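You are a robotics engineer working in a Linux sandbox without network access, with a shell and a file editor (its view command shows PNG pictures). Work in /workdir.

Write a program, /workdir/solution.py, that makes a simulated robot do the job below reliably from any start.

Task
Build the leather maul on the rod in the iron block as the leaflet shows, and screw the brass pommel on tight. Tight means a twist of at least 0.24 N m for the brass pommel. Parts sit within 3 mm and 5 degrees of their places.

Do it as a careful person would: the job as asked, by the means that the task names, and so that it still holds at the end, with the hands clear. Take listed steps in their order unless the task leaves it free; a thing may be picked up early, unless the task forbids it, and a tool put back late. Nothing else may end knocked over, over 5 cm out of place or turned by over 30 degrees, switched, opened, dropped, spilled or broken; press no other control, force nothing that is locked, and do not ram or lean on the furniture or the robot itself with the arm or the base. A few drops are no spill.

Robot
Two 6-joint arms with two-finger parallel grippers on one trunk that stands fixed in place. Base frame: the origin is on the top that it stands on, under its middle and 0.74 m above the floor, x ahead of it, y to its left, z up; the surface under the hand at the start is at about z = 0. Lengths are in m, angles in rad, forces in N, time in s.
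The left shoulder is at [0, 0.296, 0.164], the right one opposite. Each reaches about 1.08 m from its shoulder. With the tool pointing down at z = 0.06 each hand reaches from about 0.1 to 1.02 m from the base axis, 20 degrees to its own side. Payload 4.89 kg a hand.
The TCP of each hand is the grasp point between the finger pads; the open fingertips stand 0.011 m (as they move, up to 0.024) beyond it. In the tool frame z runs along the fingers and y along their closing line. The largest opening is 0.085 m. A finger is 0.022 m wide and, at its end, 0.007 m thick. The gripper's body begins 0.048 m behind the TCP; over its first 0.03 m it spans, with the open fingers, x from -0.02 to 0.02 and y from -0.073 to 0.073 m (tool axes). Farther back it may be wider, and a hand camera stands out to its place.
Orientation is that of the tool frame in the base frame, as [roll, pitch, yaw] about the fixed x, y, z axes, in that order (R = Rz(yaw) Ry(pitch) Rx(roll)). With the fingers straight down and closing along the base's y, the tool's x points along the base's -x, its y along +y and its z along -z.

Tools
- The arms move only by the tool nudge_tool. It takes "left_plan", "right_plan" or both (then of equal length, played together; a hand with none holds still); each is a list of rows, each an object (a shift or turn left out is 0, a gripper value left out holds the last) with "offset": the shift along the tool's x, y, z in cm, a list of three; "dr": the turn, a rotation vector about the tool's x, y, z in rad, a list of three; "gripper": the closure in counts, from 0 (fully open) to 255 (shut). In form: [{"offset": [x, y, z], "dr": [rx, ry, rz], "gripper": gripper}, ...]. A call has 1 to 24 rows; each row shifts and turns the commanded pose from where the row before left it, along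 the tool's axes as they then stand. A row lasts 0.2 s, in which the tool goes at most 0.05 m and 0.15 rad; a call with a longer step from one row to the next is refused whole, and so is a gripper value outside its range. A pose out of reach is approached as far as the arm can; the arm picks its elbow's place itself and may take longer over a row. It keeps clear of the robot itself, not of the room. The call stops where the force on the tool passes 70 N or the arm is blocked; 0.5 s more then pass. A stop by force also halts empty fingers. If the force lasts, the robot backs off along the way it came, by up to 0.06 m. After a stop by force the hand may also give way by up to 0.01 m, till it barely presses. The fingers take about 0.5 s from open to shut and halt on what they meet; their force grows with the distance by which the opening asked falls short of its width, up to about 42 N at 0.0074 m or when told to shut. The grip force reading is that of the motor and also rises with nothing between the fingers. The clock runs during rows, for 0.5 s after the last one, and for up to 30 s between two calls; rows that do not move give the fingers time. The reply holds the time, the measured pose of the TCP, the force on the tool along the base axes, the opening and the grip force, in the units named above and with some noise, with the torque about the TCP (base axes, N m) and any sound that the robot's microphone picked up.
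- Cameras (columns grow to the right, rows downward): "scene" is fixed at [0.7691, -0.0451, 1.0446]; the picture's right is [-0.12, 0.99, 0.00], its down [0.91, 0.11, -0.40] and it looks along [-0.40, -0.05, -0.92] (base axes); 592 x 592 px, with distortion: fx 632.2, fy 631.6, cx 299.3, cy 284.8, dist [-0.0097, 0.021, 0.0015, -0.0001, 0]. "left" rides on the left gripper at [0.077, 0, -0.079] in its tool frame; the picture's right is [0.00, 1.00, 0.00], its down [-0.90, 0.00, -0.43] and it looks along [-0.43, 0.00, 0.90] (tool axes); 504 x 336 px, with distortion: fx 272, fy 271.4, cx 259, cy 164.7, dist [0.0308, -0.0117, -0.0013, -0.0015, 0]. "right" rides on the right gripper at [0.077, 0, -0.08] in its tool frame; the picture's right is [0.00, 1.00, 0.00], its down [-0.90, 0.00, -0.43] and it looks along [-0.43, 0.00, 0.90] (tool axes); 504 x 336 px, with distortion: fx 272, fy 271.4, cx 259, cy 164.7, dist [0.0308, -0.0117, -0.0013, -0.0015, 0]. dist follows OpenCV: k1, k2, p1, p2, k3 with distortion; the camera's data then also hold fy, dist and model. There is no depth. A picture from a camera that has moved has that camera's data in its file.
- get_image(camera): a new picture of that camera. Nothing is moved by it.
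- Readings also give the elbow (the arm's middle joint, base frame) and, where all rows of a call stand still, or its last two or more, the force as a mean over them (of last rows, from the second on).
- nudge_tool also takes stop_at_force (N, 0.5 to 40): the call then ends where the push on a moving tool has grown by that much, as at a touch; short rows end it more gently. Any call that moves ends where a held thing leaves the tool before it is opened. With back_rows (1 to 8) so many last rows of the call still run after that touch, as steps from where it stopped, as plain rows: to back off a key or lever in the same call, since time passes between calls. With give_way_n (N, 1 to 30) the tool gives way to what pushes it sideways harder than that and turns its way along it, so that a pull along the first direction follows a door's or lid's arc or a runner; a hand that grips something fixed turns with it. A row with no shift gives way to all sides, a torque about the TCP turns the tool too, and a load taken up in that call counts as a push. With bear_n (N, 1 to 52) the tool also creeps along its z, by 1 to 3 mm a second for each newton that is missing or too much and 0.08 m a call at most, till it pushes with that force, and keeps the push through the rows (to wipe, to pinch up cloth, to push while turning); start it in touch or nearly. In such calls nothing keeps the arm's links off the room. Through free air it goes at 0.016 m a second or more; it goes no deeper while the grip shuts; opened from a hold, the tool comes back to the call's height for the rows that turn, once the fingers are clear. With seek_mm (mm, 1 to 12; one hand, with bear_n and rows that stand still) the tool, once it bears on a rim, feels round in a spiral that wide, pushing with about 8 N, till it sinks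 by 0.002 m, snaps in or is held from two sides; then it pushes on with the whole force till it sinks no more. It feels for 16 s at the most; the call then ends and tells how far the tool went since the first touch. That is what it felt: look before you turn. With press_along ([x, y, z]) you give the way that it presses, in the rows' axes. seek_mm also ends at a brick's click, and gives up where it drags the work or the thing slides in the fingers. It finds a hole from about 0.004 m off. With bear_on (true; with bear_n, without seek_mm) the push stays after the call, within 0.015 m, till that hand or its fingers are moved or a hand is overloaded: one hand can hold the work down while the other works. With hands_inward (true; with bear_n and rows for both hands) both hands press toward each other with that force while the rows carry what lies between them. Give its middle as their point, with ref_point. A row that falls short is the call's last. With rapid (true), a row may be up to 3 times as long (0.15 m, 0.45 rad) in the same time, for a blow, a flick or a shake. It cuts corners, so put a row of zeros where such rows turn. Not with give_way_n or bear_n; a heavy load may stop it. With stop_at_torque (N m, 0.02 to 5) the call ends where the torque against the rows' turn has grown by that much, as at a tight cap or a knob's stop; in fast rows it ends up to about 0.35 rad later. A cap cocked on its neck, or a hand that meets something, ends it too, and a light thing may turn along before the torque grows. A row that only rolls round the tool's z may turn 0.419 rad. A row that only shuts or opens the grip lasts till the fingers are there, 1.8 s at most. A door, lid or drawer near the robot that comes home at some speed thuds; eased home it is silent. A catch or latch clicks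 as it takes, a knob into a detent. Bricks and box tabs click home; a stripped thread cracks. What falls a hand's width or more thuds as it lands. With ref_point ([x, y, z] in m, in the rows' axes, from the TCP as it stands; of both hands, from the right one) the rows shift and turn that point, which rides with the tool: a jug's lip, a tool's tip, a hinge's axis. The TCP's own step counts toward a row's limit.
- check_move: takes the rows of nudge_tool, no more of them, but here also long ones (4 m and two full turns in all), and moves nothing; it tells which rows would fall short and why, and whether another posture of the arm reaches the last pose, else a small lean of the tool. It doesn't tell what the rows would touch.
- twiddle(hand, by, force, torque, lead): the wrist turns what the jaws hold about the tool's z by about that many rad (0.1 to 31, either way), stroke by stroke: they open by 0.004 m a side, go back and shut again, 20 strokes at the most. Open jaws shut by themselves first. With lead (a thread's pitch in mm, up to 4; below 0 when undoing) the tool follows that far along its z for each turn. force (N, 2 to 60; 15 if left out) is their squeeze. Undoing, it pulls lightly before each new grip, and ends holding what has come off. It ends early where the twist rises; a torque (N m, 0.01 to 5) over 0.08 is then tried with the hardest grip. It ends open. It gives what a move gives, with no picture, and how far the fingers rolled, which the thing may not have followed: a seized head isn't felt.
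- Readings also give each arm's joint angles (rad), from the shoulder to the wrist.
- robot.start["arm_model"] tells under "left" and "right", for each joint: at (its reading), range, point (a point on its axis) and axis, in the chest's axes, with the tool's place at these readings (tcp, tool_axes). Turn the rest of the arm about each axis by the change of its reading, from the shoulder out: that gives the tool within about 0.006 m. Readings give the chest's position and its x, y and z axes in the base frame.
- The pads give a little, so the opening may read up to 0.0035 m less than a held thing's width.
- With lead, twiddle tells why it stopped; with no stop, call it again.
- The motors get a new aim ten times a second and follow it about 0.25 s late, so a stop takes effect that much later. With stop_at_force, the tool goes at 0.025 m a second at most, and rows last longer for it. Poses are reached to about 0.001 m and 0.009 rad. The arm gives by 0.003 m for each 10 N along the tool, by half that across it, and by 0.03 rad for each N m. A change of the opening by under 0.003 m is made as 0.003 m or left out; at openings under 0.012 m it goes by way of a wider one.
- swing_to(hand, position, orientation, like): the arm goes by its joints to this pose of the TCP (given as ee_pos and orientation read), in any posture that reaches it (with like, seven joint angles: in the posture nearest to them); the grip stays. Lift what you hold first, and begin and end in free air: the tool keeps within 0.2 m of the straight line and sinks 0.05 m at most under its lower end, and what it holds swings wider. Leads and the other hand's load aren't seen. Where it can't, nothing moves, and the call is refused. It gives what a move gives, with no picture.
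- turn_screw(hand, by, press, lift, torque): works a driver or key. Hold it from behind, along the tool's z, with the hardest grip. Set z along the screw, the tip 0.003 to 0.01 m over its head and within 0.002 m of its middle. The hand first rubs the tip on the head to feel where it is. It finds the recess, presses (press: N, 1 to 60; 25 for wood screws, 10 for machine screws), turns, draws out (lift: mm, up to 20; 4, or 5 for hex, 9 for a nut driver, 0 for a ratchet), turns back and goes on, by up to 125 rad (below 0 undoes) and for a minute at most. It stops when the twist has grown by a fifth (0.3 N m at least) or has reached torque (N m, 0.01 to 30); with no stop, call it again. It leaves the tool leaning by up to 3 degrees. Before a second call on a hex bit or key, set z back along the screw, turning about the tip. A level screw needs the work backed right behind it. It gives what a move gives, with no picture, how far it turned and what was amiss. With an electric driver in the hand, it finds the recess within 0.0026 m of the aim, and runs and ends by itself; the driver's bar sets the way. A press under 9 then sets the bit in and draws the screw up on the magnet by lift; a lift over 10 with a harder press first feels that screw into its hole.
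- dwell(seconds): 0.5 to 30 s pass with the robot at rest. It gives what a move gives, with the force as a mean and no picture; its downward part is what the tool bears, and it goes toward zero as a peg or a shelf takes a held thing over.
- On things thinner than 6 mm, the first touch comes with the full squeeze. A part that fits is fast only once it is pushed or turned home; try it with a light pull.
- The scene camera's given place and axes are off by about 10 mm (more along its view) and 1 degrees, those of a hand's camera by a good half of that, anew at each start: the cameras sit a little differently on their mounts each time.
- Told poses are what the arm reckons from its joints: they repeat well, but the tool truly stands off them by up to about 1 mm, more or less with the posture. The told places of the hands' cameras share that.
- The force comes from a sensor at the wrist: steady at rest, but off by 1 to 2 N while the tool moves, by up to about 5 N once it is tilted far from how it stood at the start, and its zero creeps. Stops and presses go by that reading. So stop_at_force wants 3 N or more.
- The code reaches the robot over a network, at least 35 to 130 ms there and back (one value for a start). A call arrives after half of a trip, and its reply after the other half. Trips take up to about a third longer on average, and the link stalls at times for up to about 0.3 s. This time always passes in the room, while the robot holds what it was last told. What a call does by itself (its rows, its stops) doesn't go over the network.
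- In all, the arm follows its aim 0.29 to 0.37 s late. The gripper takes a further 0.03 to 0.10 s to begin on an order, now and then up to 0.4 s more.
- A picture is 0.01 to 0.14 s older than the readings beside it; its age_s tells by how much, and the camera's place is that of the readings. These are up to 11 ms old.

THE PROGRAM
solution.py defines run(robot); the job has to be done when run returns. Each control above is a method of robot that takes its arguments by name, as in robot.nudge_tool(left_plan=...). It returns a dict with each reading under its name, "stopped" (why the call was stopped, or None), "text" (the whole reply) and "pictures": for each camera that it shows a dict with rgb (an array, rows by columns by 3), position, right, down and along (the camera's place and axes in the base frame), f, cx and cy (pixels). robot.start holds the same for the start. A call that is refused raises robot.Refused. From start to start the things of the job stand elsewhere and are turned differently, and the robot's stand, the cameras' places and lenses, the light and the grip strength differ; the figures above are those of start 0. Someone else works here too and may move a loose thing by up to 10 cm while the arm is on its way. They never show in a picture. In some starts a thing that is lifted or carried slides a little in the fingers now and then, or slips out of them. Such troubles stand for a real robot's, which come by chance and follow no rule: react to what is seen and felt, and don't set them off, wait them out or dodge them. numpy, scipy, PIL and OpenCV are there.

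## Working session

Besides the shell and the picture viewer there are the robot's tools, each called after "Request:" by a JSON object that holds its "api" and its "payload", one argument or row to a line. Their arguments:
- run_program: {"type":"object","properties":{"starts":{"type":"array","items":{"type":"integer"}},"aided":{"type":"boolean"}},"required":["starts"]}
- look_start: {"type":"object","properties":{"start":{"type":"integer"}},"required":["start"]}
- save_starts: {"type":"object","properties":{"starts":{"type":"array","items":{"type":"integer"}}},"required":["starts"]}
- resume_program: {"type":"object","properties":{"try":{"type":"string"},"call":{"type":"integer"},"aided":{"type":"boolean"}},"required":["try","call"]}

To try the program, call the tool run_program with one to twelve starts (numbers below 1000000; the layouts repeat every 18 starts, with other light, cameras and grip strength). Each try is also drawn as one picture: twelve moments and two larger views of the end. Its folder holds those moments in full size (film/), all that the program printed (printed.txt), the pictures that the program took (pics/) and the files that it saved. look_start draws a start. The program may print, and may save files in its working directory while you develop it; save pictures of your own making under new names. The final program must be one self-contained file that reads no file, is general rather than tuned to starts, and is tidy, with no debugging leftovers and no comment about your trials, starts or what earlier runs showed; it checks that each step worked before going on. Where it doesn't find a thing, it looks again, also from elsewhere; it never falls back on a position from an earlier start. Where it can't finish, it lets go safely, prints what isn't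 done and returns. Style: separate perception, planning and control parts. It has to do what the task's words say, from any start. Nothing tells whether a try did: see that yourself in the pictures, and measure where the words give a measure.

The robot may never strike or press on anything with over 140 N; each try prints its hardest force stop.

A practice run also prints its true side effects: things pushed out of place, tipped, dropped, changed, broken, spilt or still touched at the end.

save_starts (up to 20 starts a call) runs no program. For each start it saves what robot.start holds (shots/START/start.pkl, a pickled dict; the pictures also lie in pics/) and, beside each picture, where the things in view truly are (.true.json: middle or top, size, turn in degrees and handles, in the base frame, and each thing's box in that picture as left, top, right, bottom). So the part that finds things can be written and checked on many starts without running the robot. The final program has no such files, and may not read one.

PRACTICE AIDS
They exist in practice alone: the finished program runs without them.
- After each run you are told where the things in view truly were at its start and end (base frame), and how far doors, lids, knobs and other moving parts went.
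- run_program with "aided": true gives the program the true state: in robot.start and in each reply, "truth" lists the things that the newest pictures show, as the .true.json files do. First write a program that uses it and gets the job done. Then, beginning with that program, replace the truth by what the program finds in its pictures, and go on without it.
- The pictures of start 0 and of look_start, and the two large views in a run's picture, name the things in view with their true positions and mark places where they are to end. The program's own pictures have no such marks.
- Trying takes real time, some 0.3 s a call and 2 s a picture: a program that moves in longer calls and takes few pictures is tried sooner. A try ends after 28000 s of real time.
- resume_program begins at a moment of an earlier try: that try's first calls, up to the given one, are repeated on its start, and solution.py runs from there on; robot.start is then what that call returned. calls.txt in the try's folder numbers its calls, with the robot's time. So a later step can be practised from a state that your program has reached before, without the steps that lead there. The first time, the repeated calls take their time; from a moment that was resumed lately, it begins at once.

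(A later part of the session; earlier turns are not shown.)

```bash
cd /workdir && ls -la . src dev runs && cat src/a_base.py && cat src/c_plan.py
```

```text
.:
total 52
drwxr-xr-x  9 agent agent  4096 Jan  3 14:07 .
drwxr-xr-x 22 root  root   4096 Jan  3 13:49 ..
drwxr-xr-x  2 agent agent  4096 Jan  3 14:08 dev
drwxr-xr-x  2 agent agent  4096 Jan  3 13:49 pics
drwxr-xr-x  7 agent agent  4096 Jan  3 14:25 runs
drwxr-xr-x 20 agent agent  4096 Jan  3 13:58 shots
-rw-r--r--  1 agent agent 13262 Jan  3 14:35 solution.py
drwxr-xr-x  2 agent agent  4096 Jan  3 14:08 src
drwxr-xr-x  3 agent agent  4096 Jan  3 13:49 start0
drwxr-xr-x  2 agent agent  4096 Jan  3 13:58 tmp

dev:
total 48
drwxr-xr-x 2 agent agent 4096 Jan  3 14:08 .
drwxr-xr-x 9 agent agent 4096 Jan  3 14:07 ..
-rw-r--r-- 1 agent agent 2202 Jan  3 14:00 base.py
-rw-r--r-- 1 agent agent  998 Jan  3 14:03 cam0.py
-rw-r--r-- 1 agent agent 1707 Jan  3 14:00 e1.py
-rw-r--r-- 1 agent agent  876 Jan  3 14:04 e2.py
-rw-r--r-- 1 agent agent 2305 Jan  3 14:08 e3.py
-rw-r--r-- 1 agent agent  958 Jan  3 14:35 e3b.py
-rw-r--r-- 1 agent agent 2188 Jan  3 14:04 kin0.py
-rw-r--r-- 1 agent agent  573 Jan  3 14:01 mont.py
-rw-r--r-- 1 agent agent 5015 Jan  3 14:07 study.py

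runs:
total 28
drwxr-xr-x 7 agent agent 4096 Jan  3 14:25 .
drwxr-xr-x 9 agent agent 4096 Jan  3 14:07 ..
drwxr-xr-x 4 agent agent 4096 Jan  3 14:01 002_start3
drwxr-xr-x 4 agent agent 4096 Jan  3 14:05 003_start4
drwxr-xr-x 4 agent agent 4096 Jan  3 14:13 004_start10
drwxr-xr-x 4 agent agent 4096 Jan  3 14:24 005_start10
drwxr-xr-x 4 agent agent 4096 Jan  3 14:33 006_start10

src:
total 24
drwxr-xr-x 2 agent agent 4096 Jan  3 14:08 .
drwxr-xr-x 9 agent agent 4096 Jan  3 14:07 ..
-rw-r--r-- 1 agent agent 4370 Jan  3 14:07 a_base.py
-rw-r--r-- 1 agent agent 5629 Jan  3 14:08 c_plan.py
"""Build the leather maul: thread head, collar and grips on the rod, then screw the pommel on.

The file has four parts: shapes and geometry, perception, planning, control.
Lengths are in metres and angles in radians, in the base frame unless said otherwise.
"""
from dataclasses import dataclass, field, replace

import cv2
import numpy as np
from scipy.ndimage import map_coordinates
from scipy.spatial.transform import Rotation

# ======================================================================================
# Shapes and geometry
# ======================================================================================

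UP = np.array([0.0, 0.0, 1.0])


@dataclass(frozen=True)
class Shape:
    """A turned part. Its profile lists (radius, height over its middle), from the foot up."""
    name: str
    profile: tuple
    reversible: bool = False

    @property
    def radius(self):
        return max(r for r, _ in self.profile)

    @property
    def height(self):
        return self.profile[-1][1] - self.profile[0][1]


GRIP_PROFILE = ((0.015, -0.016), (0.015, 0.016))
HEAD = Shape("maul head", ((0.0255, -0.035), (0.0275, -0.033), (0.0275, 0.033), (0.0255, 0.035)), True)
COLLAR = Shape("brass collar", ((0.021, -0.007), (0.021, 0.001), (0.016, 0.007)))
BROWN = Shape("brown grip", GRIP_PROFILE, True)
BLACK = Shape("black grip", GRIP_PROFILE, True)
GREEN = Shape("green grip", GRIP_PROFILE, True)
POMMEL = Shape("brass pommel", ((0.017, -0.0125), (0.017, 0.002), (0.0135, 0.009), (0.004, 0.0125)))
LEAFLET_ORDER = (HEAD, COLLAR, BROWN, BLACK, GREEN, POMMEL)

BOARD_HALF = np.array([0.23, 0.125])
BOARD_TOP = 0.009
BLOCK_RADIUS, BLOCK_TOP = 0.06, 0.037
FLANGE_RADIUS, FLANGE_TOP = 0.025, 0.041
ROD_RADIUS, ROD_TOP = 0.006, 0.232
LEAFLET_HALF_WIDTH, LEAFLET_LEAN, LEAFLET_TOP = 0.21, 0.141, 0.265


@dataclass
class Body:
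    """A part at a place: its middle, and the direction from its foot to its top."""
    shape: Shape
    centre: np.ndarray
    axis: np.ndarray

    def moved(self, transform):
        return Body(self.shape, apply(transform, self.centre), transform[:3, :3] @ self.axis)

    def reversed(self):
        return Body(self.shape, self.centre, -self.axis)

    def at(self, height):
        return self.centre + height * self.axis


def unit(v):
    return v / np.maximum(np.linalg.norm(v, axis=-1, keepdims=True), 1e-12)


def heading(angle):
    """The level unit vector at this angle from the x axis."""
    return np.stack([np.cos(angle), np.sin(angle), np.zeros_like(angle)], -1)


def across(axis):
    """Two unit vectors square to the axis and to each other."""
    helper = np.where(np.abs(axis[..., :1]) < 0.8, [1.0, 0.0, 0.0], [0.0, 1.0, 0.0])
    second = unit(np.cross(axis, helper))
    return np.cross(second, axis), second


def angle_between(a, b):
    return np.arccos(np.clip(np.sum(a * b, -1), -1.0, 1.0))


def wrap(angle):
    return (angle + np.pi) % (2 * np.pi) - np.pi


def rotation(vector):
    return Rotation.from_rotvec(vector).as_matrix()


def pose(axes, position):
    """One 4 x 4 transform, or a stack of them."""
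    out = np.zeros(np.broadcast_shapes(np.shape(axes)[:-2], np.shape(position)[:-1]) + (4, 4))
    out[..., :3, :3], out[..., :3, 3], out[..., 3, 3] = axes, position, 1.0
    return out


def apply(transform, points):
    return points @ transform[:3, :3].T + transform[:3, 3]


def shifted(transform, offset):
    return pose(transform[..., :3, :3], transform[..., :3, 3] + offset)


def straight(start, end, step=0.03, turn=0.12):
    """Poses along the straight way from start to end, without the start."""
    spin = Rotation.from_matrix(start[:3, :3].T @ end[:3, :3]).as_rotvec()
    shift = end[:3, 3] - start[:3, 3]
    count = max(1, int(np.ceil(max(np.linalg.norm(shift) / step, np.linalg.norm(spin) / turn))))
    share = np.arange(1, count + 1)[:, None] / count
    return pose(start[:3, :3] @ rotation(share * spin), start[:3, 3] + share * shift)


def tool_axes(azimuth, lean):
    """Tool axes with the fingers down, then leaned towards the azimuth, which lowers the camera."""
    azimuth, lean = np.broadcast_arrays(np.asarray(azimuth, float), np.asarray(lean, float))
    ahead, sin, cos = heading(azimuth), np.sin(lean)[..., None], np.cos(lean)[..., None]
    x, z = -cos * ahead - sin * UP, sin * ahead - cos * UP
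    return np.stack([x, np.cross(z, x), z], -1)


# ======================================================================================
# Planning
# ======================================================================================

FINGER_HALF_WIDTH, FINGER_THICKNESS = 0.011, 0.007
FULL_OPENING = 0.085


def fingertip(opening):
    """How far the fingertips stand beyond the TCP: they swing on links of 57 mm."""
    return 0.024 - 0.057 + np.sqrt(0.057 ** 2 - (opening / 2 - 0.0055) ** 2)


def lattice(xs, ys, zs):
    return np.array([(x, y, z) for x in xs for y in ys for z in zs])


def hand_spheres(opening):
    """Middles and radii of spheres that cover the gripper and its camera, in the tool frame."""
    tip, gap, back = fingertip(opening), opening / 2, opening / 2 + FINGER_THICKNESS
    links = np.vstack([lattice([0], [-y, y], [z]) for y, z in ((gap / 2 + 0.034, -0.045), (0.054, -0.07))])
    groups = (
        (lattice([-FINGER_HALF_WIDTH, 0, FINGER_HALF_WIDTH], [-back, -gap, gap, back], [tip, tip - 0.013]), 0.0),
        (lattice([0], [-gap - 0.009, gap + 0.009], [tip - 0.024]), 0.012),
        (lattice([0], [-gap - 0.013, gap + 0.013], [tip - 0.042]), 0.016),
        (links, 0.022),
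        (lattice([0], [-0.02, 0, 0.02], [-0.069, -0.09]), 0.022),
        (np.array([[0.081, 0, -0.1], [0.055, 0, -0.11]]), 0.022),
        (lattice([-0.043], [-0.008, 0.008], [-0.093, -0.11]), 0.014),
    )
    return np.vstack([p for p, _ in groups]), np.concatenate([[r] * len(p) for p, r in groups])


def body_spheres(body):
    """Spheres that cover a part."""
    radius = min(body.shape.radius, body.shape.height / 2, 0.012)
    first, second = across(body.axis)
    turns = np.arange(8)[:, None] * np.pi / 4
    ring = (body.shape.radius - radius) * (np.cos(turns) * first + np.sin(turns) * second)
    reach = body.shape.height / 2 - radius
    points = np.vstack([body.at(h) + ring for h in (-reach, 0.0, reach)])
    return points, np.full(len(points), radius + 0.002)


class ArmModel:
    """Closed-form model of an arm, elbow up. The left arm is the right one's mirror image."""
    UPPER_ARM, FOREARM, SIDESTEP, WRIST, TOOL = 0.425, 0.392, 0.134, 0.1, 0.242
    JOINTS = [0, 1, 3, 4, 5, 6]

    def __init__(self, start, side):
        model = start["arm_model"][side]
        self.mirror = np.array([1.0, 1.0 if side == "right" else -1.0, 1.0])
        self.shoulder = (np.array(model["point"][0]) + start["chest position"]) * self.mirror
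        self.limits = np.array(model["range"])[self.JOINTS]

    def solve(self, tool):
        """Joint angles for tool poses, and whether each lies well within the arm's range."""
        x, z = tool[..., :3, 0] * self.mirror, tool[..., :3, 2] * self.mirror
        wrist = tool[..., :3, 3] * self.mirror - self.TOOL * z - self.shoulder
        distance = np.hypot(wrist[..., 0], wrist[..., 1])
        base = np.arctan2(wrist[..., 1], wrist[..., 0]) - np.arcsin(np.minimum(1, self.SIDESTEP / distance))
        ahead = heading(base)
        side = np.cross(UP, ahead)
        link = unit(np.cross(z, side))
        end = wrist - self.WRIST * link
        out, up = np.sum(end * ahead, -1), end[..., 2]
        stretch = (out ** 2 + up ** 2 - self.UPPER_ARM ** 2 - self.FOREARM ** 2) / (2 * self.UPPER_ARM * self.FOREARM)
        elbow = np.arccos(np.clip(stretch, -1, 1))
        lift = np.arctan2(out, up) - np.arctan2(self.FOREARM * np.sin(elbow),
                                                self.UPPER_ARM + self.FOREARM * np.cos(elbow))
        middle = self.limits[3].mean()
        pitch = wrap(np.arctan2(link[..., 2], np.sum(link * ahead, -1)) + lift + elbow - middle) + middle
        swing = angle_between(z, side)
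        roll = np.arctan2(np.sum(np.cross(x, link) * z, -1), -np.sum(link * x, -1))
        joints = np.stack([base, lift, elbow, pitch, swing, roll], -1)
        inside = np.all((joints > self.limits[:, 0] + 0.08) & (joints < self.limits[:, 1] - 0.08), -1)
        return joints, inside & (stretch < 0.96) & (np.sin(swing) > 0.3) & (distance > 0.17)

    def place(self, joints):
        """Tool poses for joint angles, and middles and radii of spheres that cover the links."""
        base, lift, elbow, pitch, swing, roll = (joints[..., k, None] for k in range(6))
        ahead = heading(base[..., 0])
        side = np.cross(UP, ahead)

        def leaning(angle):
            return np.sin(angle) * ahead + np.cos(angle) * UP

        bend = self.shoulder + self.UPPER_ARM * leaning(lift)
        end = bend + self.FOREARM * leaning(lift + elbow)
        link = leaning(np.pi / 2 - pitch + lift + elbow)
        corner = end + self.SIDESTEP * side
        wrist = corner + self.WRIST * link
        z = np.cos(swing) * side + np.sin(swing) * np.cross(side, link)
        x = np.sin(roll) * np.cross(link, z) - np.cos(roll) * link
        capsules = (
            (self.shoulder + 0.09 * side, self.shoulder + 0.15 * side, 0.06, 3),
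            (self.shoulder + 0.138 * side, bend + 0.138 * side, 0.048, 16),
            (bend + 0.02 * side, bend + 0.147 * side, 0.058, 4),
            (bend + 0.007 * side, end + 0.007 * side, 0.042, 13),
            (end - 0.015 * side, corner, 0.044, 5),
            (corner - 0.015 * link, wrist, 0.044, 4),
            (wrist - 0.02 * z, wrist + 0.115 * z, 0.041, 6),
        )
        points = np.concatenate([np.linspace(a, b, n, axis=-2) for a, b, _, n in capsules], -2) * self.mirror
        radii = np.concatenate([[r] * n for _, _, r, n in capsules])
        tcp, x, z = (wrist + self.TOOL * z) * self.mirror, x * self.mirror, z * self.mirror
        return pose(np.stack([x, np.cross(z, x), z], -1), tcp), points, radii
```

```bash
cd /workdir && cat dev/e3.py dev/e3b.py dev/cam0.py dev/mont.py dev/study.py
```

```text
np.set_printoptions(precision=4, suppress=True, linewidth=160)
class H:
    def __init__(s,robot,side):
        s.r=robot;s.side=side;s.last=robot.start;s.m=ArmModel(robot.start,side);s.log=[];s.truth={}
        s.note(robot.start)
    def note(s,rep):
        s.last={**s.last,**rep}
        for t in rep.get('truth') or []: s.truth[t['name']]=t
        return rep
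    @property
    def T(s): return pose(Rotation.from_euler('xyz',s.last[s.side+'_orientation']).as_matrix(),s.last[s.side+'_ee_pos'])
    @property
    def q(s): return np.array(s.last[s.side+'_joint angles'])[s.m.JOINTS]
    def follow(s,Ts,still=0,**kw):
        Ts=list(Ts)
        while Ts:
            cur=s.T;rows=[]
            for T in Ts[:20]:
                D=np.linalg.inv(cur)@T;rows.append({'offset':(D[:3,3]*100).tolist(),'dr':Rotation.from_matrix(D[:3,:3]).as_rotvec().tolist()});cur=T
            Ts=Ts[20:]
            rep=s.note(s.r.nudge_tool(**{s.side+'_plan':rows+[{'offset':[0,0,0]}]*still},**kw))
            if rep['stopped']: break
        s.show(cur,rep);return rep
    def show(s,T,rep,tag=''):
        print(tag,'t',s.last['t'],'p',s.T[:3,3],'err',np.round((s.T[:3,3]-T[:3,3])*1000,1),np.round(Rotation.from_matrix(s.T[:3,:3]@T[:3,:3].T).as_rotvec()*1000),'F',s.last[s.side+'_wrist_force'],'M',s.last[s.side+'_torque'],'w',s.last[s.side+'_opening'],rep['stopped'] or '',{k:v for k,v in rep.items() if 'sound' in k})
    def line(s,T,step=0.03,**kw): return s.follow(straight(s.T,T,step),**kw)
    def joints(s,q):
        q0=s.q;n=int(np.abs(q-q0).max()/0.04)+1
        T=s.m.place(np.linspace(q0,q,n+1)[1:])[0]
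        while np.linalg.norm(np.diff(T[:,:3,3],axis=0),axis=1).max(initial=0)>0.04: n+=3;T=s.m.place(np.linspace(q0,q,n+1)[1:])[0]
        return s.follow(T)
    def grip(s,w):
        c=int(np.clip(round((0.085-w)/0.085*255),0,255))
        rep=s.note(s.r.nudge_tool(**{s.side+'_plan':[{'gripper':c}]}));print('grip',w,s.last[s.side+'_opening'],s.last[s.side+'_grasp_force'],s.last[s.side+'_wrist_force'],rep['stopped'],[l for l in rep['text'].split('\n') if not l.startswith(('left','right','chest','t:'))])
    def pic(s,c=None,tag=''):
        c=c or s.side
        rep=s.note(s.r.get_image(camera=c)); s.log.append((c,tag,{k:v for k,v in s.last.items() if k!='pictures'},rep['pictures'][c]))
def run(robot):
    import pickle
    h=H(robot,'left');T0=h.T;print(T0, h.last['left_opening'])
    z0=0.245
    at=lambda z,dx=0,dy=0:shifted(T0,np.array([dx,dy,z-z0]))
    import io,contextlib
    for r in [0,0.0012,0.0022,0.0032,0.0045]:
      for a in ([0] if r==0 else range(0,360,90)):
        dx,dy=r*np.cos(np.radians(a)),r*np.sin(np.radians(a))
        with contextlib.redirect_stdout(io.StringIO()):
            h.line(at(0.237,dx,dy),0.01,still=3);rep=h.line(at(0.21,dx,dy),0.002,still=3,stop_at_force=7)
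        print(r,a,'off',np.round((h.T[:2,3]-T0[:2,3])*1000,1),'z',round(h.T[2,3]-T0[2,3]+z0,4),h.last['left_wrist_force'],bool(rep['stopped']),h.last['left_opening'],[l for l in rep['text'].split('\n') if not l.startswith(('left','right','chest','t:','stopped'))])
        with contextlib.redirect_stdout(io.StringIO()):
            h.line(at(0.24,dx,dy),0.005)
      h.pic();print(h.truth.get('green leather grip'),h.truth.get('maul rod'))
import numpy as np,cv2,pickle
np.set_printoptions(precision=4, suppress=True, linewidth=160)
def ray(p,uv):
    K=np.array([[p['f'],0,p['cx']],[0,p['fy'],p['cy']],[0,0,1]])
    n=cv2.undistortPoints(np.array([[uv]],float),K,np.array(p['dist']))[0,0]
    return np.array(p['right'])*n[0]+np.array(p['down'])*n[1]+np.array(p['along'])
def hit(p,uv,ax,val):
    d=ray(p,uv);o=np.array(p['position']);return o+d*(val-o[ax])/d[ax]
def proj(p,X):
    X=np.asarray(X,float)-np.array(p['position'])
    x=X@np.array(p['right']);y=X@np.array(p['down']);z=X@np.array(p['along'])
    z=np.maximum(z,1e-3);x=x/z;y=y/z;r2=x*x+y*y;k1,k2,p1,p2,k3=p['dist'];g=1+k1*r2+k2*r2*r2
    u=x*g+2*p1*x*y+p2*(r2+2*x*x);v=y*g+p1*(r2+2*y*y)+2*p2*x*y
    u=np.where(r2>2,1e4,u)
    return np.stack([p['f']*u+p['cx'],p['fy']*v+p['cy']],-1)
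def truth(i):
    import json
    T={}
    for c in ['scene','left','right']:
        for t in json.load(open(f'shots/{i}/pics/000_{c}.true.json'))['things']: T[t['name']]=t
    return T
import sys,cv2,numpy as np
# mont.py out cols scale files...
out,cols,sc=sys.argv[1],int(sys.argv[2]),float(sys.argv[3])
ims=[]
for f in sys.argv[4:]:
    i=cv2.resize(cv2.imread(f),None,fx=sc,fy=sc,interpolation=cv2.INTER_CUBIC if sc>1 else cv2.INTER_AREA)
    cv2.putText(i,f.split('/')[-1],(4,14),0,0.45,(255,0,255),1); ims.append(i)
h=max(i.shape[0] for i in ims);w=max(i.shape[1] for i in ims)
rows=-(-len(ims)//cols)
M=np.zeros((rows*h,cols*w,3),np.uint8)
for k,i in enumerate(ims): M[k//cols*h:k//cols*h+i.shape[0],k%cols*w:k%cols*w+i.shape[1]]=i
cv2.imwrite(out,M)
import sys;sys.path.insert(0,'dev')
exec(open('src/a_base.py').read())
from cam0 import truth
import pickle
UPPER,FORE,SIDE,WRIST,TOOL=0.425,0.392,0.134,0.1,0.242
LIM=np.array([[-2.96706, 2.96706], [-1.65806, 1.95477], [0.03491, 2.86234], [-1.15192, 4.76475], [-2.96706, 2.96706], [-3.05433, 3.05433]])
class Arm:
    def __init__(s,h):
        s.m=np.array([1,1. if h=='right' else -1,1]);s.base=np.array([.06,-.42,.164])
    def ik(s,T,flip=1):
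        x=T[...,:3,0]*s.m;z=T[...,:3,2]*s.m;W=T[...,:3,3]*s.m-TOOL*z-s.base
        d=np.hypot(W[...,0],W[...,1]);phi=np.arctan2(W[...,1],W[...,0])-np.arcsin(np.minimum(1,SIDE/d))
        f=heading(phi);n=np.cross(UP,f);k=flip*unit(np.cross(z,n))
        P=W-WRIST*k;r=(P*f).sum(-1);h=P[...,2]
        c=(r*r+h*h-UPPER**2-FORE**2)/(2*UPPER*FORE);q2=np.arccos(np.clip(c,-1,1))
        q1=np.arctan2(r,h)-np.arctan2(FORE*np.sin(q2),UPPER+FORE*np.cos(q2))
        b=np.arctan2(k[...,2],(k*f).sum(-1));q3=wrap(b+q1+q2-1.8)+1.8
        q4=flip*np.arccos(np.clip((z*n).sum(-1),-1,1))
        q5=np.arctan2((np.cross(-k,x)*z).sum(-1),(-k*x).sum(-1))
        q=np.stack([phi,q1,q2,q3,q4,q5],-1)
        ok=(c<0.97)&(q>LIM[:,0]+.05).all(-1)&(q<LIM[:,1]-.05).all(-1)&(np.abs(np.sin(q4))>.25)
        return q,ok
    def chain(s,q):
        f=heading(q[...,0]);n=np.cross(UP,f)
        dirn=lambda a:np.sin(a)[...,None]*f+np.cos(a)[...,None]*UP
        el=s.base+UPPER*dirn(q[...,1]);w1=el+FORE*dirn(q[...,1]+q[...,2])
        k=dirn(np.pi/2-q[...,3]+q[...,1]+q[...,2]);w2=w1+SIDE*n;w3=w2+WRIST*k
        z=np.cos(q[...,4:5])*n+np.sin(q[...,4:5])*np.cross(n,k)
        x=-np.cos(q[...,5:6])*k+np.sin(q[...,5:6])*np.cross(z,-k)
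        caps=[(s.base+.04*n,s.base+.158*n,.06,4),(s.base+.138*n,el+.138*n,.048,18),(el+.02*n,el+.147*n,.055,4),(el+.007*n,w1+.007*n,.04,14),(w1-.013*n,w2,.04,6),(w2-.015*k,w3,.04,5),(w3-.02*z,w3+.115*z,.04,6)]
        P=np.concatenate([np.linspace(a,b,c,axis=-2) for a,b,r,c in caps],-2)*s.m;R=np.concatenate([[r]*c for a,b,r,c in caps])
        x=x*s.m;z=z*s.m
        return P,R,pose(np.stack([x,np.cross(z,x),z],-1),(w3*s.m+TOOL*z))
def tip(w): return 0.024-0.057+np.sqrt(.057**2-(w/2-.0055)**2)
def grid(xs,ys,zs): return np.array([(x,y,z) for x in xs for y in ys for z in zs])
def hand(w):
    t=tip(w);h=w/2
    pads=grid([-.011,0,.011],[-h-.007,-h,h,h+.007],[t,t-.012,t-.025])
    kn=grid([0],[-h-.012,h+.012],[t-.04]); kn2=np.vstack([grid([0],[-y,y],[z]) for y,z in[(h*.5+.035,-.045),(.056,-.07),(.035,-.07)]])
    body=grid([0],[-.015,0,.015],[-.068,-.09]);cam=np.array([[.081,0,-.1],[.055,0,-.11]]);box=grid([-.043],[-.008,.008],[-.092,-.11])
    L=[(pads,0.001),(kn,.017),(kn2,.022),(body,.022),(cam,.022),(box,.014)]
    return np.vstack([p for p,r in L]),np.concatenate([[r]*len(p) for p,r in L])
def cyl(P,c,a,r,hh):
    d=P-c;h=d@a;q=np.stack([np.linalg.norm(d-h[...,None]*a,axis=-1)-r,np.abs(h)-hh],-1)
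    return np.linalg.norm(np.maximum(q,0),axis=-1)+np.minimum(q.max(-1),0)
def leaf(P,t):
    a=np.radians(t['yaw']);u=np.array([np.cos(a),np.sin(a),0]);v=np.array([-u[1],u[0],0])
    o=np.array([*t['centre'][:2],0])-0.0945*v;w=0.141*v+[0,0,0.265];l=np.linalg.norm(w);w/=l
    d=P-o;c=o+np.clip(d@u,-.21,.21)[...,None]*u+np.clip(d@w,0,l)[...,None]*w
    return np.linalg.norm(P-c,axis=-1)
if __name__=='__main__':
  s=pickle.load(open('shots/7/start.pkl','rb'))
  for h in('left','right'):
    A=Arm(h);T=pose(Rotation.from_euler('xyz',s[h+'_orientation']).as_matrix(),s[h+'_ee_pos']);q,ok=A.ik(T);print(q,s[h+'_joint angles'],np.abs(A.chain(q)[2]-T).max())
  names=['maul head','brass collar','brown leather grip','black leather grip','green leather grip','brass pommel']
  for i in range(18):
    T=truth(i)
    if 'maul leaflet' not in T: continue
    rod=np.array(T['maul rod']['centre']);out=[]
    for j,n in enumerate(names):
        sh=LEAFLET_ORDER[j];c=np.array(T[n]['centre']);res=[]
        for h in('left','right'):
          for flip in (1,-1):
            A=Arm(h);az=np.radians(np.arange(0,360,5.))
            R=tool_axes(az,np.radians(40));g=c+UP*(0.012 if j in(0,1) else 0.006)
            P=pose(R,g-R[...,2]*(tip(2*sh.radius)-.013))
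            q,ok=A.ik(P,flip);S,r,_=A.chain(q);hp,hr=hand(2*sh.radius+.02)
            H=np.einsum('nab,mb->nma',P[:,:3,:3],hp)+P[:,None,:3,3]
            S=np.concatenate([S,H],1);r=np.concatenate([r,hr]);big=r>.005
            dl=(leaf(S,T['maul leaflet'])-r).min(1)
            d=np.minimum((S[:,big,2]-0.009-r[big]).min(1)+.01,(cyl(S,rod*[1,1,0]+[0,0,.023],UP,.06,.014)-r).min(1))
            d=np.minimum(d,(cyl(S,rod,UP,.006 if j==0 else .02,.107)-r).min(1))
            for m in names[j+1:]:
                s2=LEAFLET_ORDER[names.index(m)];d=np.minimum(d,(cyl(S,np.array(T[m]['centre']),UP,s2.radius,s2.height/2)-r).min(1))
            sc=np.where(ok&(d>.004),np.minimum(d,dl),-1);b=sc.argmax()
            res.append('%4.0f'%(sc[b]*1000) if sc[b]>-1 else '   -')
        out.append(n.split()[0 if 'grip' in n else 1][:4]+''.join(res))
    print('%2d'%i,' | '.join(out))
```

Request:
{"api": "resume_program", "payload": {
  "try": "006_start10",
  "call": 195,
  "aided": true
}}

```text
start 10: the program ran to its end; ended at 377 s after 56 calls; force stops 0; side effects: maul green is still touched; picture: runs/007_start10/film.png
truly, at the start (base frame, m): maul head middle [0.482, -0.296, 0.044], turned -111.0 degrees; brass collar middle [0.358, 0.011, 0.016], turned -94.0 degrees; brown leather grip middle [0.267, 0.096, 0.016], turned 61.0 degrees; black leather grip middle [0.631, -0.128, 0.016], turned -26.0 degrees; green leather grip middle [0.279, -0.129, 0.025], turned 62.0 degrees; brass pommel middle [0.625, -0.235, 0.022], turned 159.0 degrees; maul leaflet middle [0.186, -0.265, 0.133], turned 125.0 degrees; maul rod middle [0.411, -0.137, 0.125], turned 131.0 degrees; iron block middle [0.411, -0.137, 0.023], turned 131.0 degrees; maul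 board middle [0.418, -0.131, 0.005], turned 131.0 degrees
truly, at the end (base frame, m): maul head middle [0.411, -0.137, 0.075], turned -77.0 degrees; brass collar middle [0.411, -0.138, 0.117], turned -64.0 degrees; brown leather grip middle [0.329, 0.166, 0.016], turned 63.0 degrees; black leather grip middle [0.411, -0.138, 0.14], turned -66.0 degrees; green leather grip middle [0.411, -0.141, 0.257], turned 119.0 degrees; brass pommel middle [0.626, -0.234, 0.022], turned 159.0 degrees; maul rod middle [0.411, -0.138, 0.125], turned 131.0 degrees; iron block middle [0.411, -0.137, 0.023], turned 131.0 degrees; maul board middle [0.418, -0.131, 0.005], turned 131.0 degrees; maul leaflet middle [0.186, -0.265, 0.133], turned 125.0 degrees
]
{'name': 'green leather grip', 'centre': [0.413, -0.135, 0.257], 'size': [0.032, 0.03, 0.032], 'yaw': 112.0, 'tilt': 0, 'foot_top_z': [0.241, 0.273]} {'name': 'maul rod', 'centre': [0.411, -0.137, 0.125], 'size': [0.05, 0.05, 0.213], 'yaw': 131.0, 'tilt': 0, 'foot_top_z': [0.019, 0.232]}
0.0012 0 off [ 1.2 -0.4] z 0.2102 [0.3, 0.2, 1.1] False 0.032 []
0.0012 90 off [-0.2  0.6] z 0.2105 [0.3, -0.3, 1.1] False 0.032 []
0.0012 180 off [-0.7 -0.6] z 0.2105 [0.1, 0.1, 0.7] False 0.032 []
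0.0012 270 off [-0.1 -1.8] z 0.2099 [0.2, 0.8, 0.6] False 0.032 []
{'name': 'green leather grip', 'centre': [0.413, -0.137, 0.257], 'size': [0.032, 0.03, 0.032], 'yaw': 112.0, 'tilt': 0, 'foot_top_z': [0.241, 0.273]} {'name': 'maul rod', 'centre': [0.411, -0.137, 0.125], 'size': [0.05, 0.05, 0.213], 'yaw': 131.0, 'tilt': 0, 'foot_top_z': [0.019, 0.232]}
0.0022 0 off [2.2 0.1] z 0.2306 [0.7, 0.3, 1.5] True 0.032 []
0.0022 90 off [-0.4  2.3] z 0.2286 [0.6, 0.0, 0.3] True 0.032 []
0.0022 180 off [-2.1 -0.3] z 0.209 [1.4, -0.5, 0.7] False 0.032 []
0.0022 270 off [ 0.  -1.9] z 0.2161 [0.7, 0.2, 0.7] True 0.032 []
{'name': 'green leather grip', 'centre': [0.412, -0.138, 0.256], 'size': [0.032, 0.03, 0.032], 'yaw': 112.0, 'tilt': 0, 'foot_top_z': [0.24, 0.272]} {'name': 'maul rod', 'centre': [0.411, -0.137, 0.125], 'size': [0.05, 0.05, 0.213], 'yaw': 131.0, 'tilt': 0, 'foot_top_z': [0.019, 0.232]}
0.0032 0 off [ 3.6 -0.3] z 0.2307 [0.7, 0.5, 1.3] True 0.032 []
0.0032 90 off [-0.4  3.2] z 0.2308 [1.2, 0.8, 1.8] True 0.032 []
0.0032 180 off [-1.9 -0.8] z 0.2095 [1.1, 0.3, 0.9] False 0.0317 []
0.0032 270 off [ 0.  -2.2] z 0.2101 [0.2, 0.7, 0.9] False 0.0317 []
{'name': 'green leather grip', 'centre': [0.412, -0.14, 0.257], 'size': [0.032, 0.03, 0.032], 'yaw': 119.0, 'tilt': 0, 'foot_top_z': [0.241, 0.273]} {'name': 'maul rod', 'centre': [0.411, -0.137, 0.125], 'size': [0.05, 0.05, 0.213], 'yaw': 131.0, 'tilt': 0, 'foot_top_z': [0.019, 0.232]}
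0.0045 0 off [4.2 0.2] z 0.2308 [0.8, 0.7, 2.0] True 0.0317 []
0.0045 90 off [-0.1  4.4] z 0.2307 [0.9, 0.3, 1.3] True 0.0317 []
0.0045 180 off [-4.1  0.3] z 0.2308 [0.2, 0.3, 1.2] True 0.0317 []
0.0045 270 off [-0.6 -4.4] z 0.2112 [0.8, 1.1, 0.8] False 0.0317 []
{'name': 'green leather grip', 'centre': [0.411, -0.141, 0.257], 'size': [0.032, 0.03, 0.032], 'yaw': 119.0, 'tilt': 0, 'foot_top_z': [0.241, 0.273]} {'name': 'maul rod', 'centre': [0.411, -0.138, 0.125], 'size': [0.05, 0.05, 0.213], 'yaw': 131.0, 'tilt': 1, 'foot_top_z': [0.019, 0.232]}
```

```bash
cd /workdir && ls runs/004_start10/pics | head -80; ls runs/005_start10/pics | head -40; python -c "
import pickle
for r in ['004','005','006']:
    L=pickle.load(open(f'runs/{r}_start10/log.pkl','rb'))
    print(r,[(i,l[0],l[1]) for i,l in enumerate(L)])
L=pickle.load(open('runs/002_start3/log.pkl','rb'));print(len(L))
print({k:v for k,v in L[0][2].items() if k!='rgb'})
"
```

```text
000_left.json
000_left.png
000_right.json
000_right.png
000_scene.json
000_scene.png
022_left.json
022_left.png
026_left.json
026_left.png
031_left.json
031_left.png
032_scene.json
032_scene.png
039_left.json
039_left.png
062_scene.json
062_scene.png
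065_left.json
065_left.png
067_left.json
067_left.png
068_scene.json
068_scene.png
075_left.json
075_left.png
079_left.json
079_left.png
084_left.json
084_left.png
085_scene.json
085_scene.png
092_left.json
092_left.png
114_scene.json
114_scene.png
117_left.json
117_left.png
119_left.json
119_left.png
120_scene.json
120_scene.png
129_left.json
129_left.png
132_left.json
132_left.png
137_left.json
137_left.png
142_left.json
142_left.png
146_left.json
146_left.png
151_left.json
151_left.png
155_left.json
155_left.png
160_left.json
160_left.png
165_left.json
165_left.png
169_left.json
169_left.png
174_left.json
174_left.png
178_left.json
178_left.png
183_left.json
183_left.png
190_left.json
190_left.png
195_left.json
195_left.png
199_left.json
199_left.png
203_left.json
203_left.png
209_left.json
209_left.png
215_left.json
215_left.png
219_left.json
219_left.png
004 [(0, 'left', 'pre'), (1, 'left', 'held'), (2, 'left', 'above'), (3, 'scene', ''), (4, 'left', 'on'), (5, 'scene', ''), (6, 'left', 'released'), (7, 'left', 'back'), (8, 'scene', ''), (9, 'left', 'pre'), (10, 'left', 'held'), (11, 'left', 'above'), (12, 'scene', ''), (13, 'left', 'on'), (14, 'scene', ''), (15, 'left', 'released'), (16, 'left', 'back'), (17, 'scene', '')]
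005 [(0, 'left', 'pre'), (1, 'left', 'held'), (2, 'left', 'above'), (3, 'left', 'probe'), (4, 'left', 'probe'), (5, 'left', 'probe'), (6, 'left', 'probe'), (7, 'left', 'probe'), (8, 'left', 'probe'), (9, 'left', 'probe'), (10, 'left', 'probe'), (11, 'left', 'probe'), (12, 'left', 'probe'), (13, 'left', 'back'), (14, 'left', 'pre'), (15, 'left', 'held'), (16, 'left', 'above'), (17, 'left', 'back'), (18, 'left', 'pre'), (19, 'left', 'held'), (20, 'left', 'above'), (21, 'left', 'back'), (22, 'left', 'pre'), (23, 'left', 'held'), (24, 'left', 'above'), (25, 'left', 'above'), (26, 'left', 'on')]
006 [(0, 'left', 'pre'), (1, 'scene', ''), (2, 'left', 'held'), (3, 'left', 'above'), (4, 'left', 'probe'), (5, 'left', 'probe'), (6, 'left', 'probe'), (7, 'left', 'probe'), (8, 'left', 'probe'), (9, 'left', 'probe'), (10, 'left', 'probe'), (11, 'left', 'probe'), (12, 'left', 'probe'), (13, 'left', 'probe'), (14, 'left', 'back'), (15, 'left', 'pre'), (16, 'scene', ''), (17, 'left', 'held'), (18, 'left', 'above'), (19, 'left', 'back'), (20, 'left', 'pre'), (21, 'scene', ''), (22, 'left', 'held'), (23, 'left', 'above'), (24, 'left', 'back'), (25, 'left', 'pre'), (26, 'left', 'held'), (27, 'left', 'above'), (28, 'left', 'above'), (29, 'left', 'on'), (30, 'left', 'tw'), (31, 'left', 'tw'), (32, 'left', 'tw')]
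13
{'position': array([ 0.3976, -0.1801,  0.3446]), 'right': array([5.0e-04, 1.0e+00, 3.2e-03]), 'down': array([ 0.9033, -0.0018,  0.4291]), 'along': array([ 0.4291,  0.0026, -0.9033]), 'f': 272.0, 'cx': 259.0, 'cy': 164.7, 'fy': 271.4, 'dist': array([ 0.0308, -0.0117, -0.0013, -0.0015,  0.    ]), 'model': 'radial', 'age_s': 0.056}
```

```bash
cd /workdir && python -c "
import pickle,cv2,numpy as np
L=pickle.load(open('runs/004_start10/log.pkl','rb'));M=pickle.load(open('runs/006_start10/log.pkl','rb'))
ims=[L[i][3]['rgb'] for i in (0,1,2,9,10,11)]+[M[i][3]['rgb'] for i in (20,22,23,25,26,27)]
ims=[np.rot90(i,2) for i in ims]
G=np.vstack([np.hstack(ims[k:k+3]) for k in range(0,12,3)])
cv2.imwrite('tmp/a.png',G[...,::-1])
"
```

```text
(no output)
```

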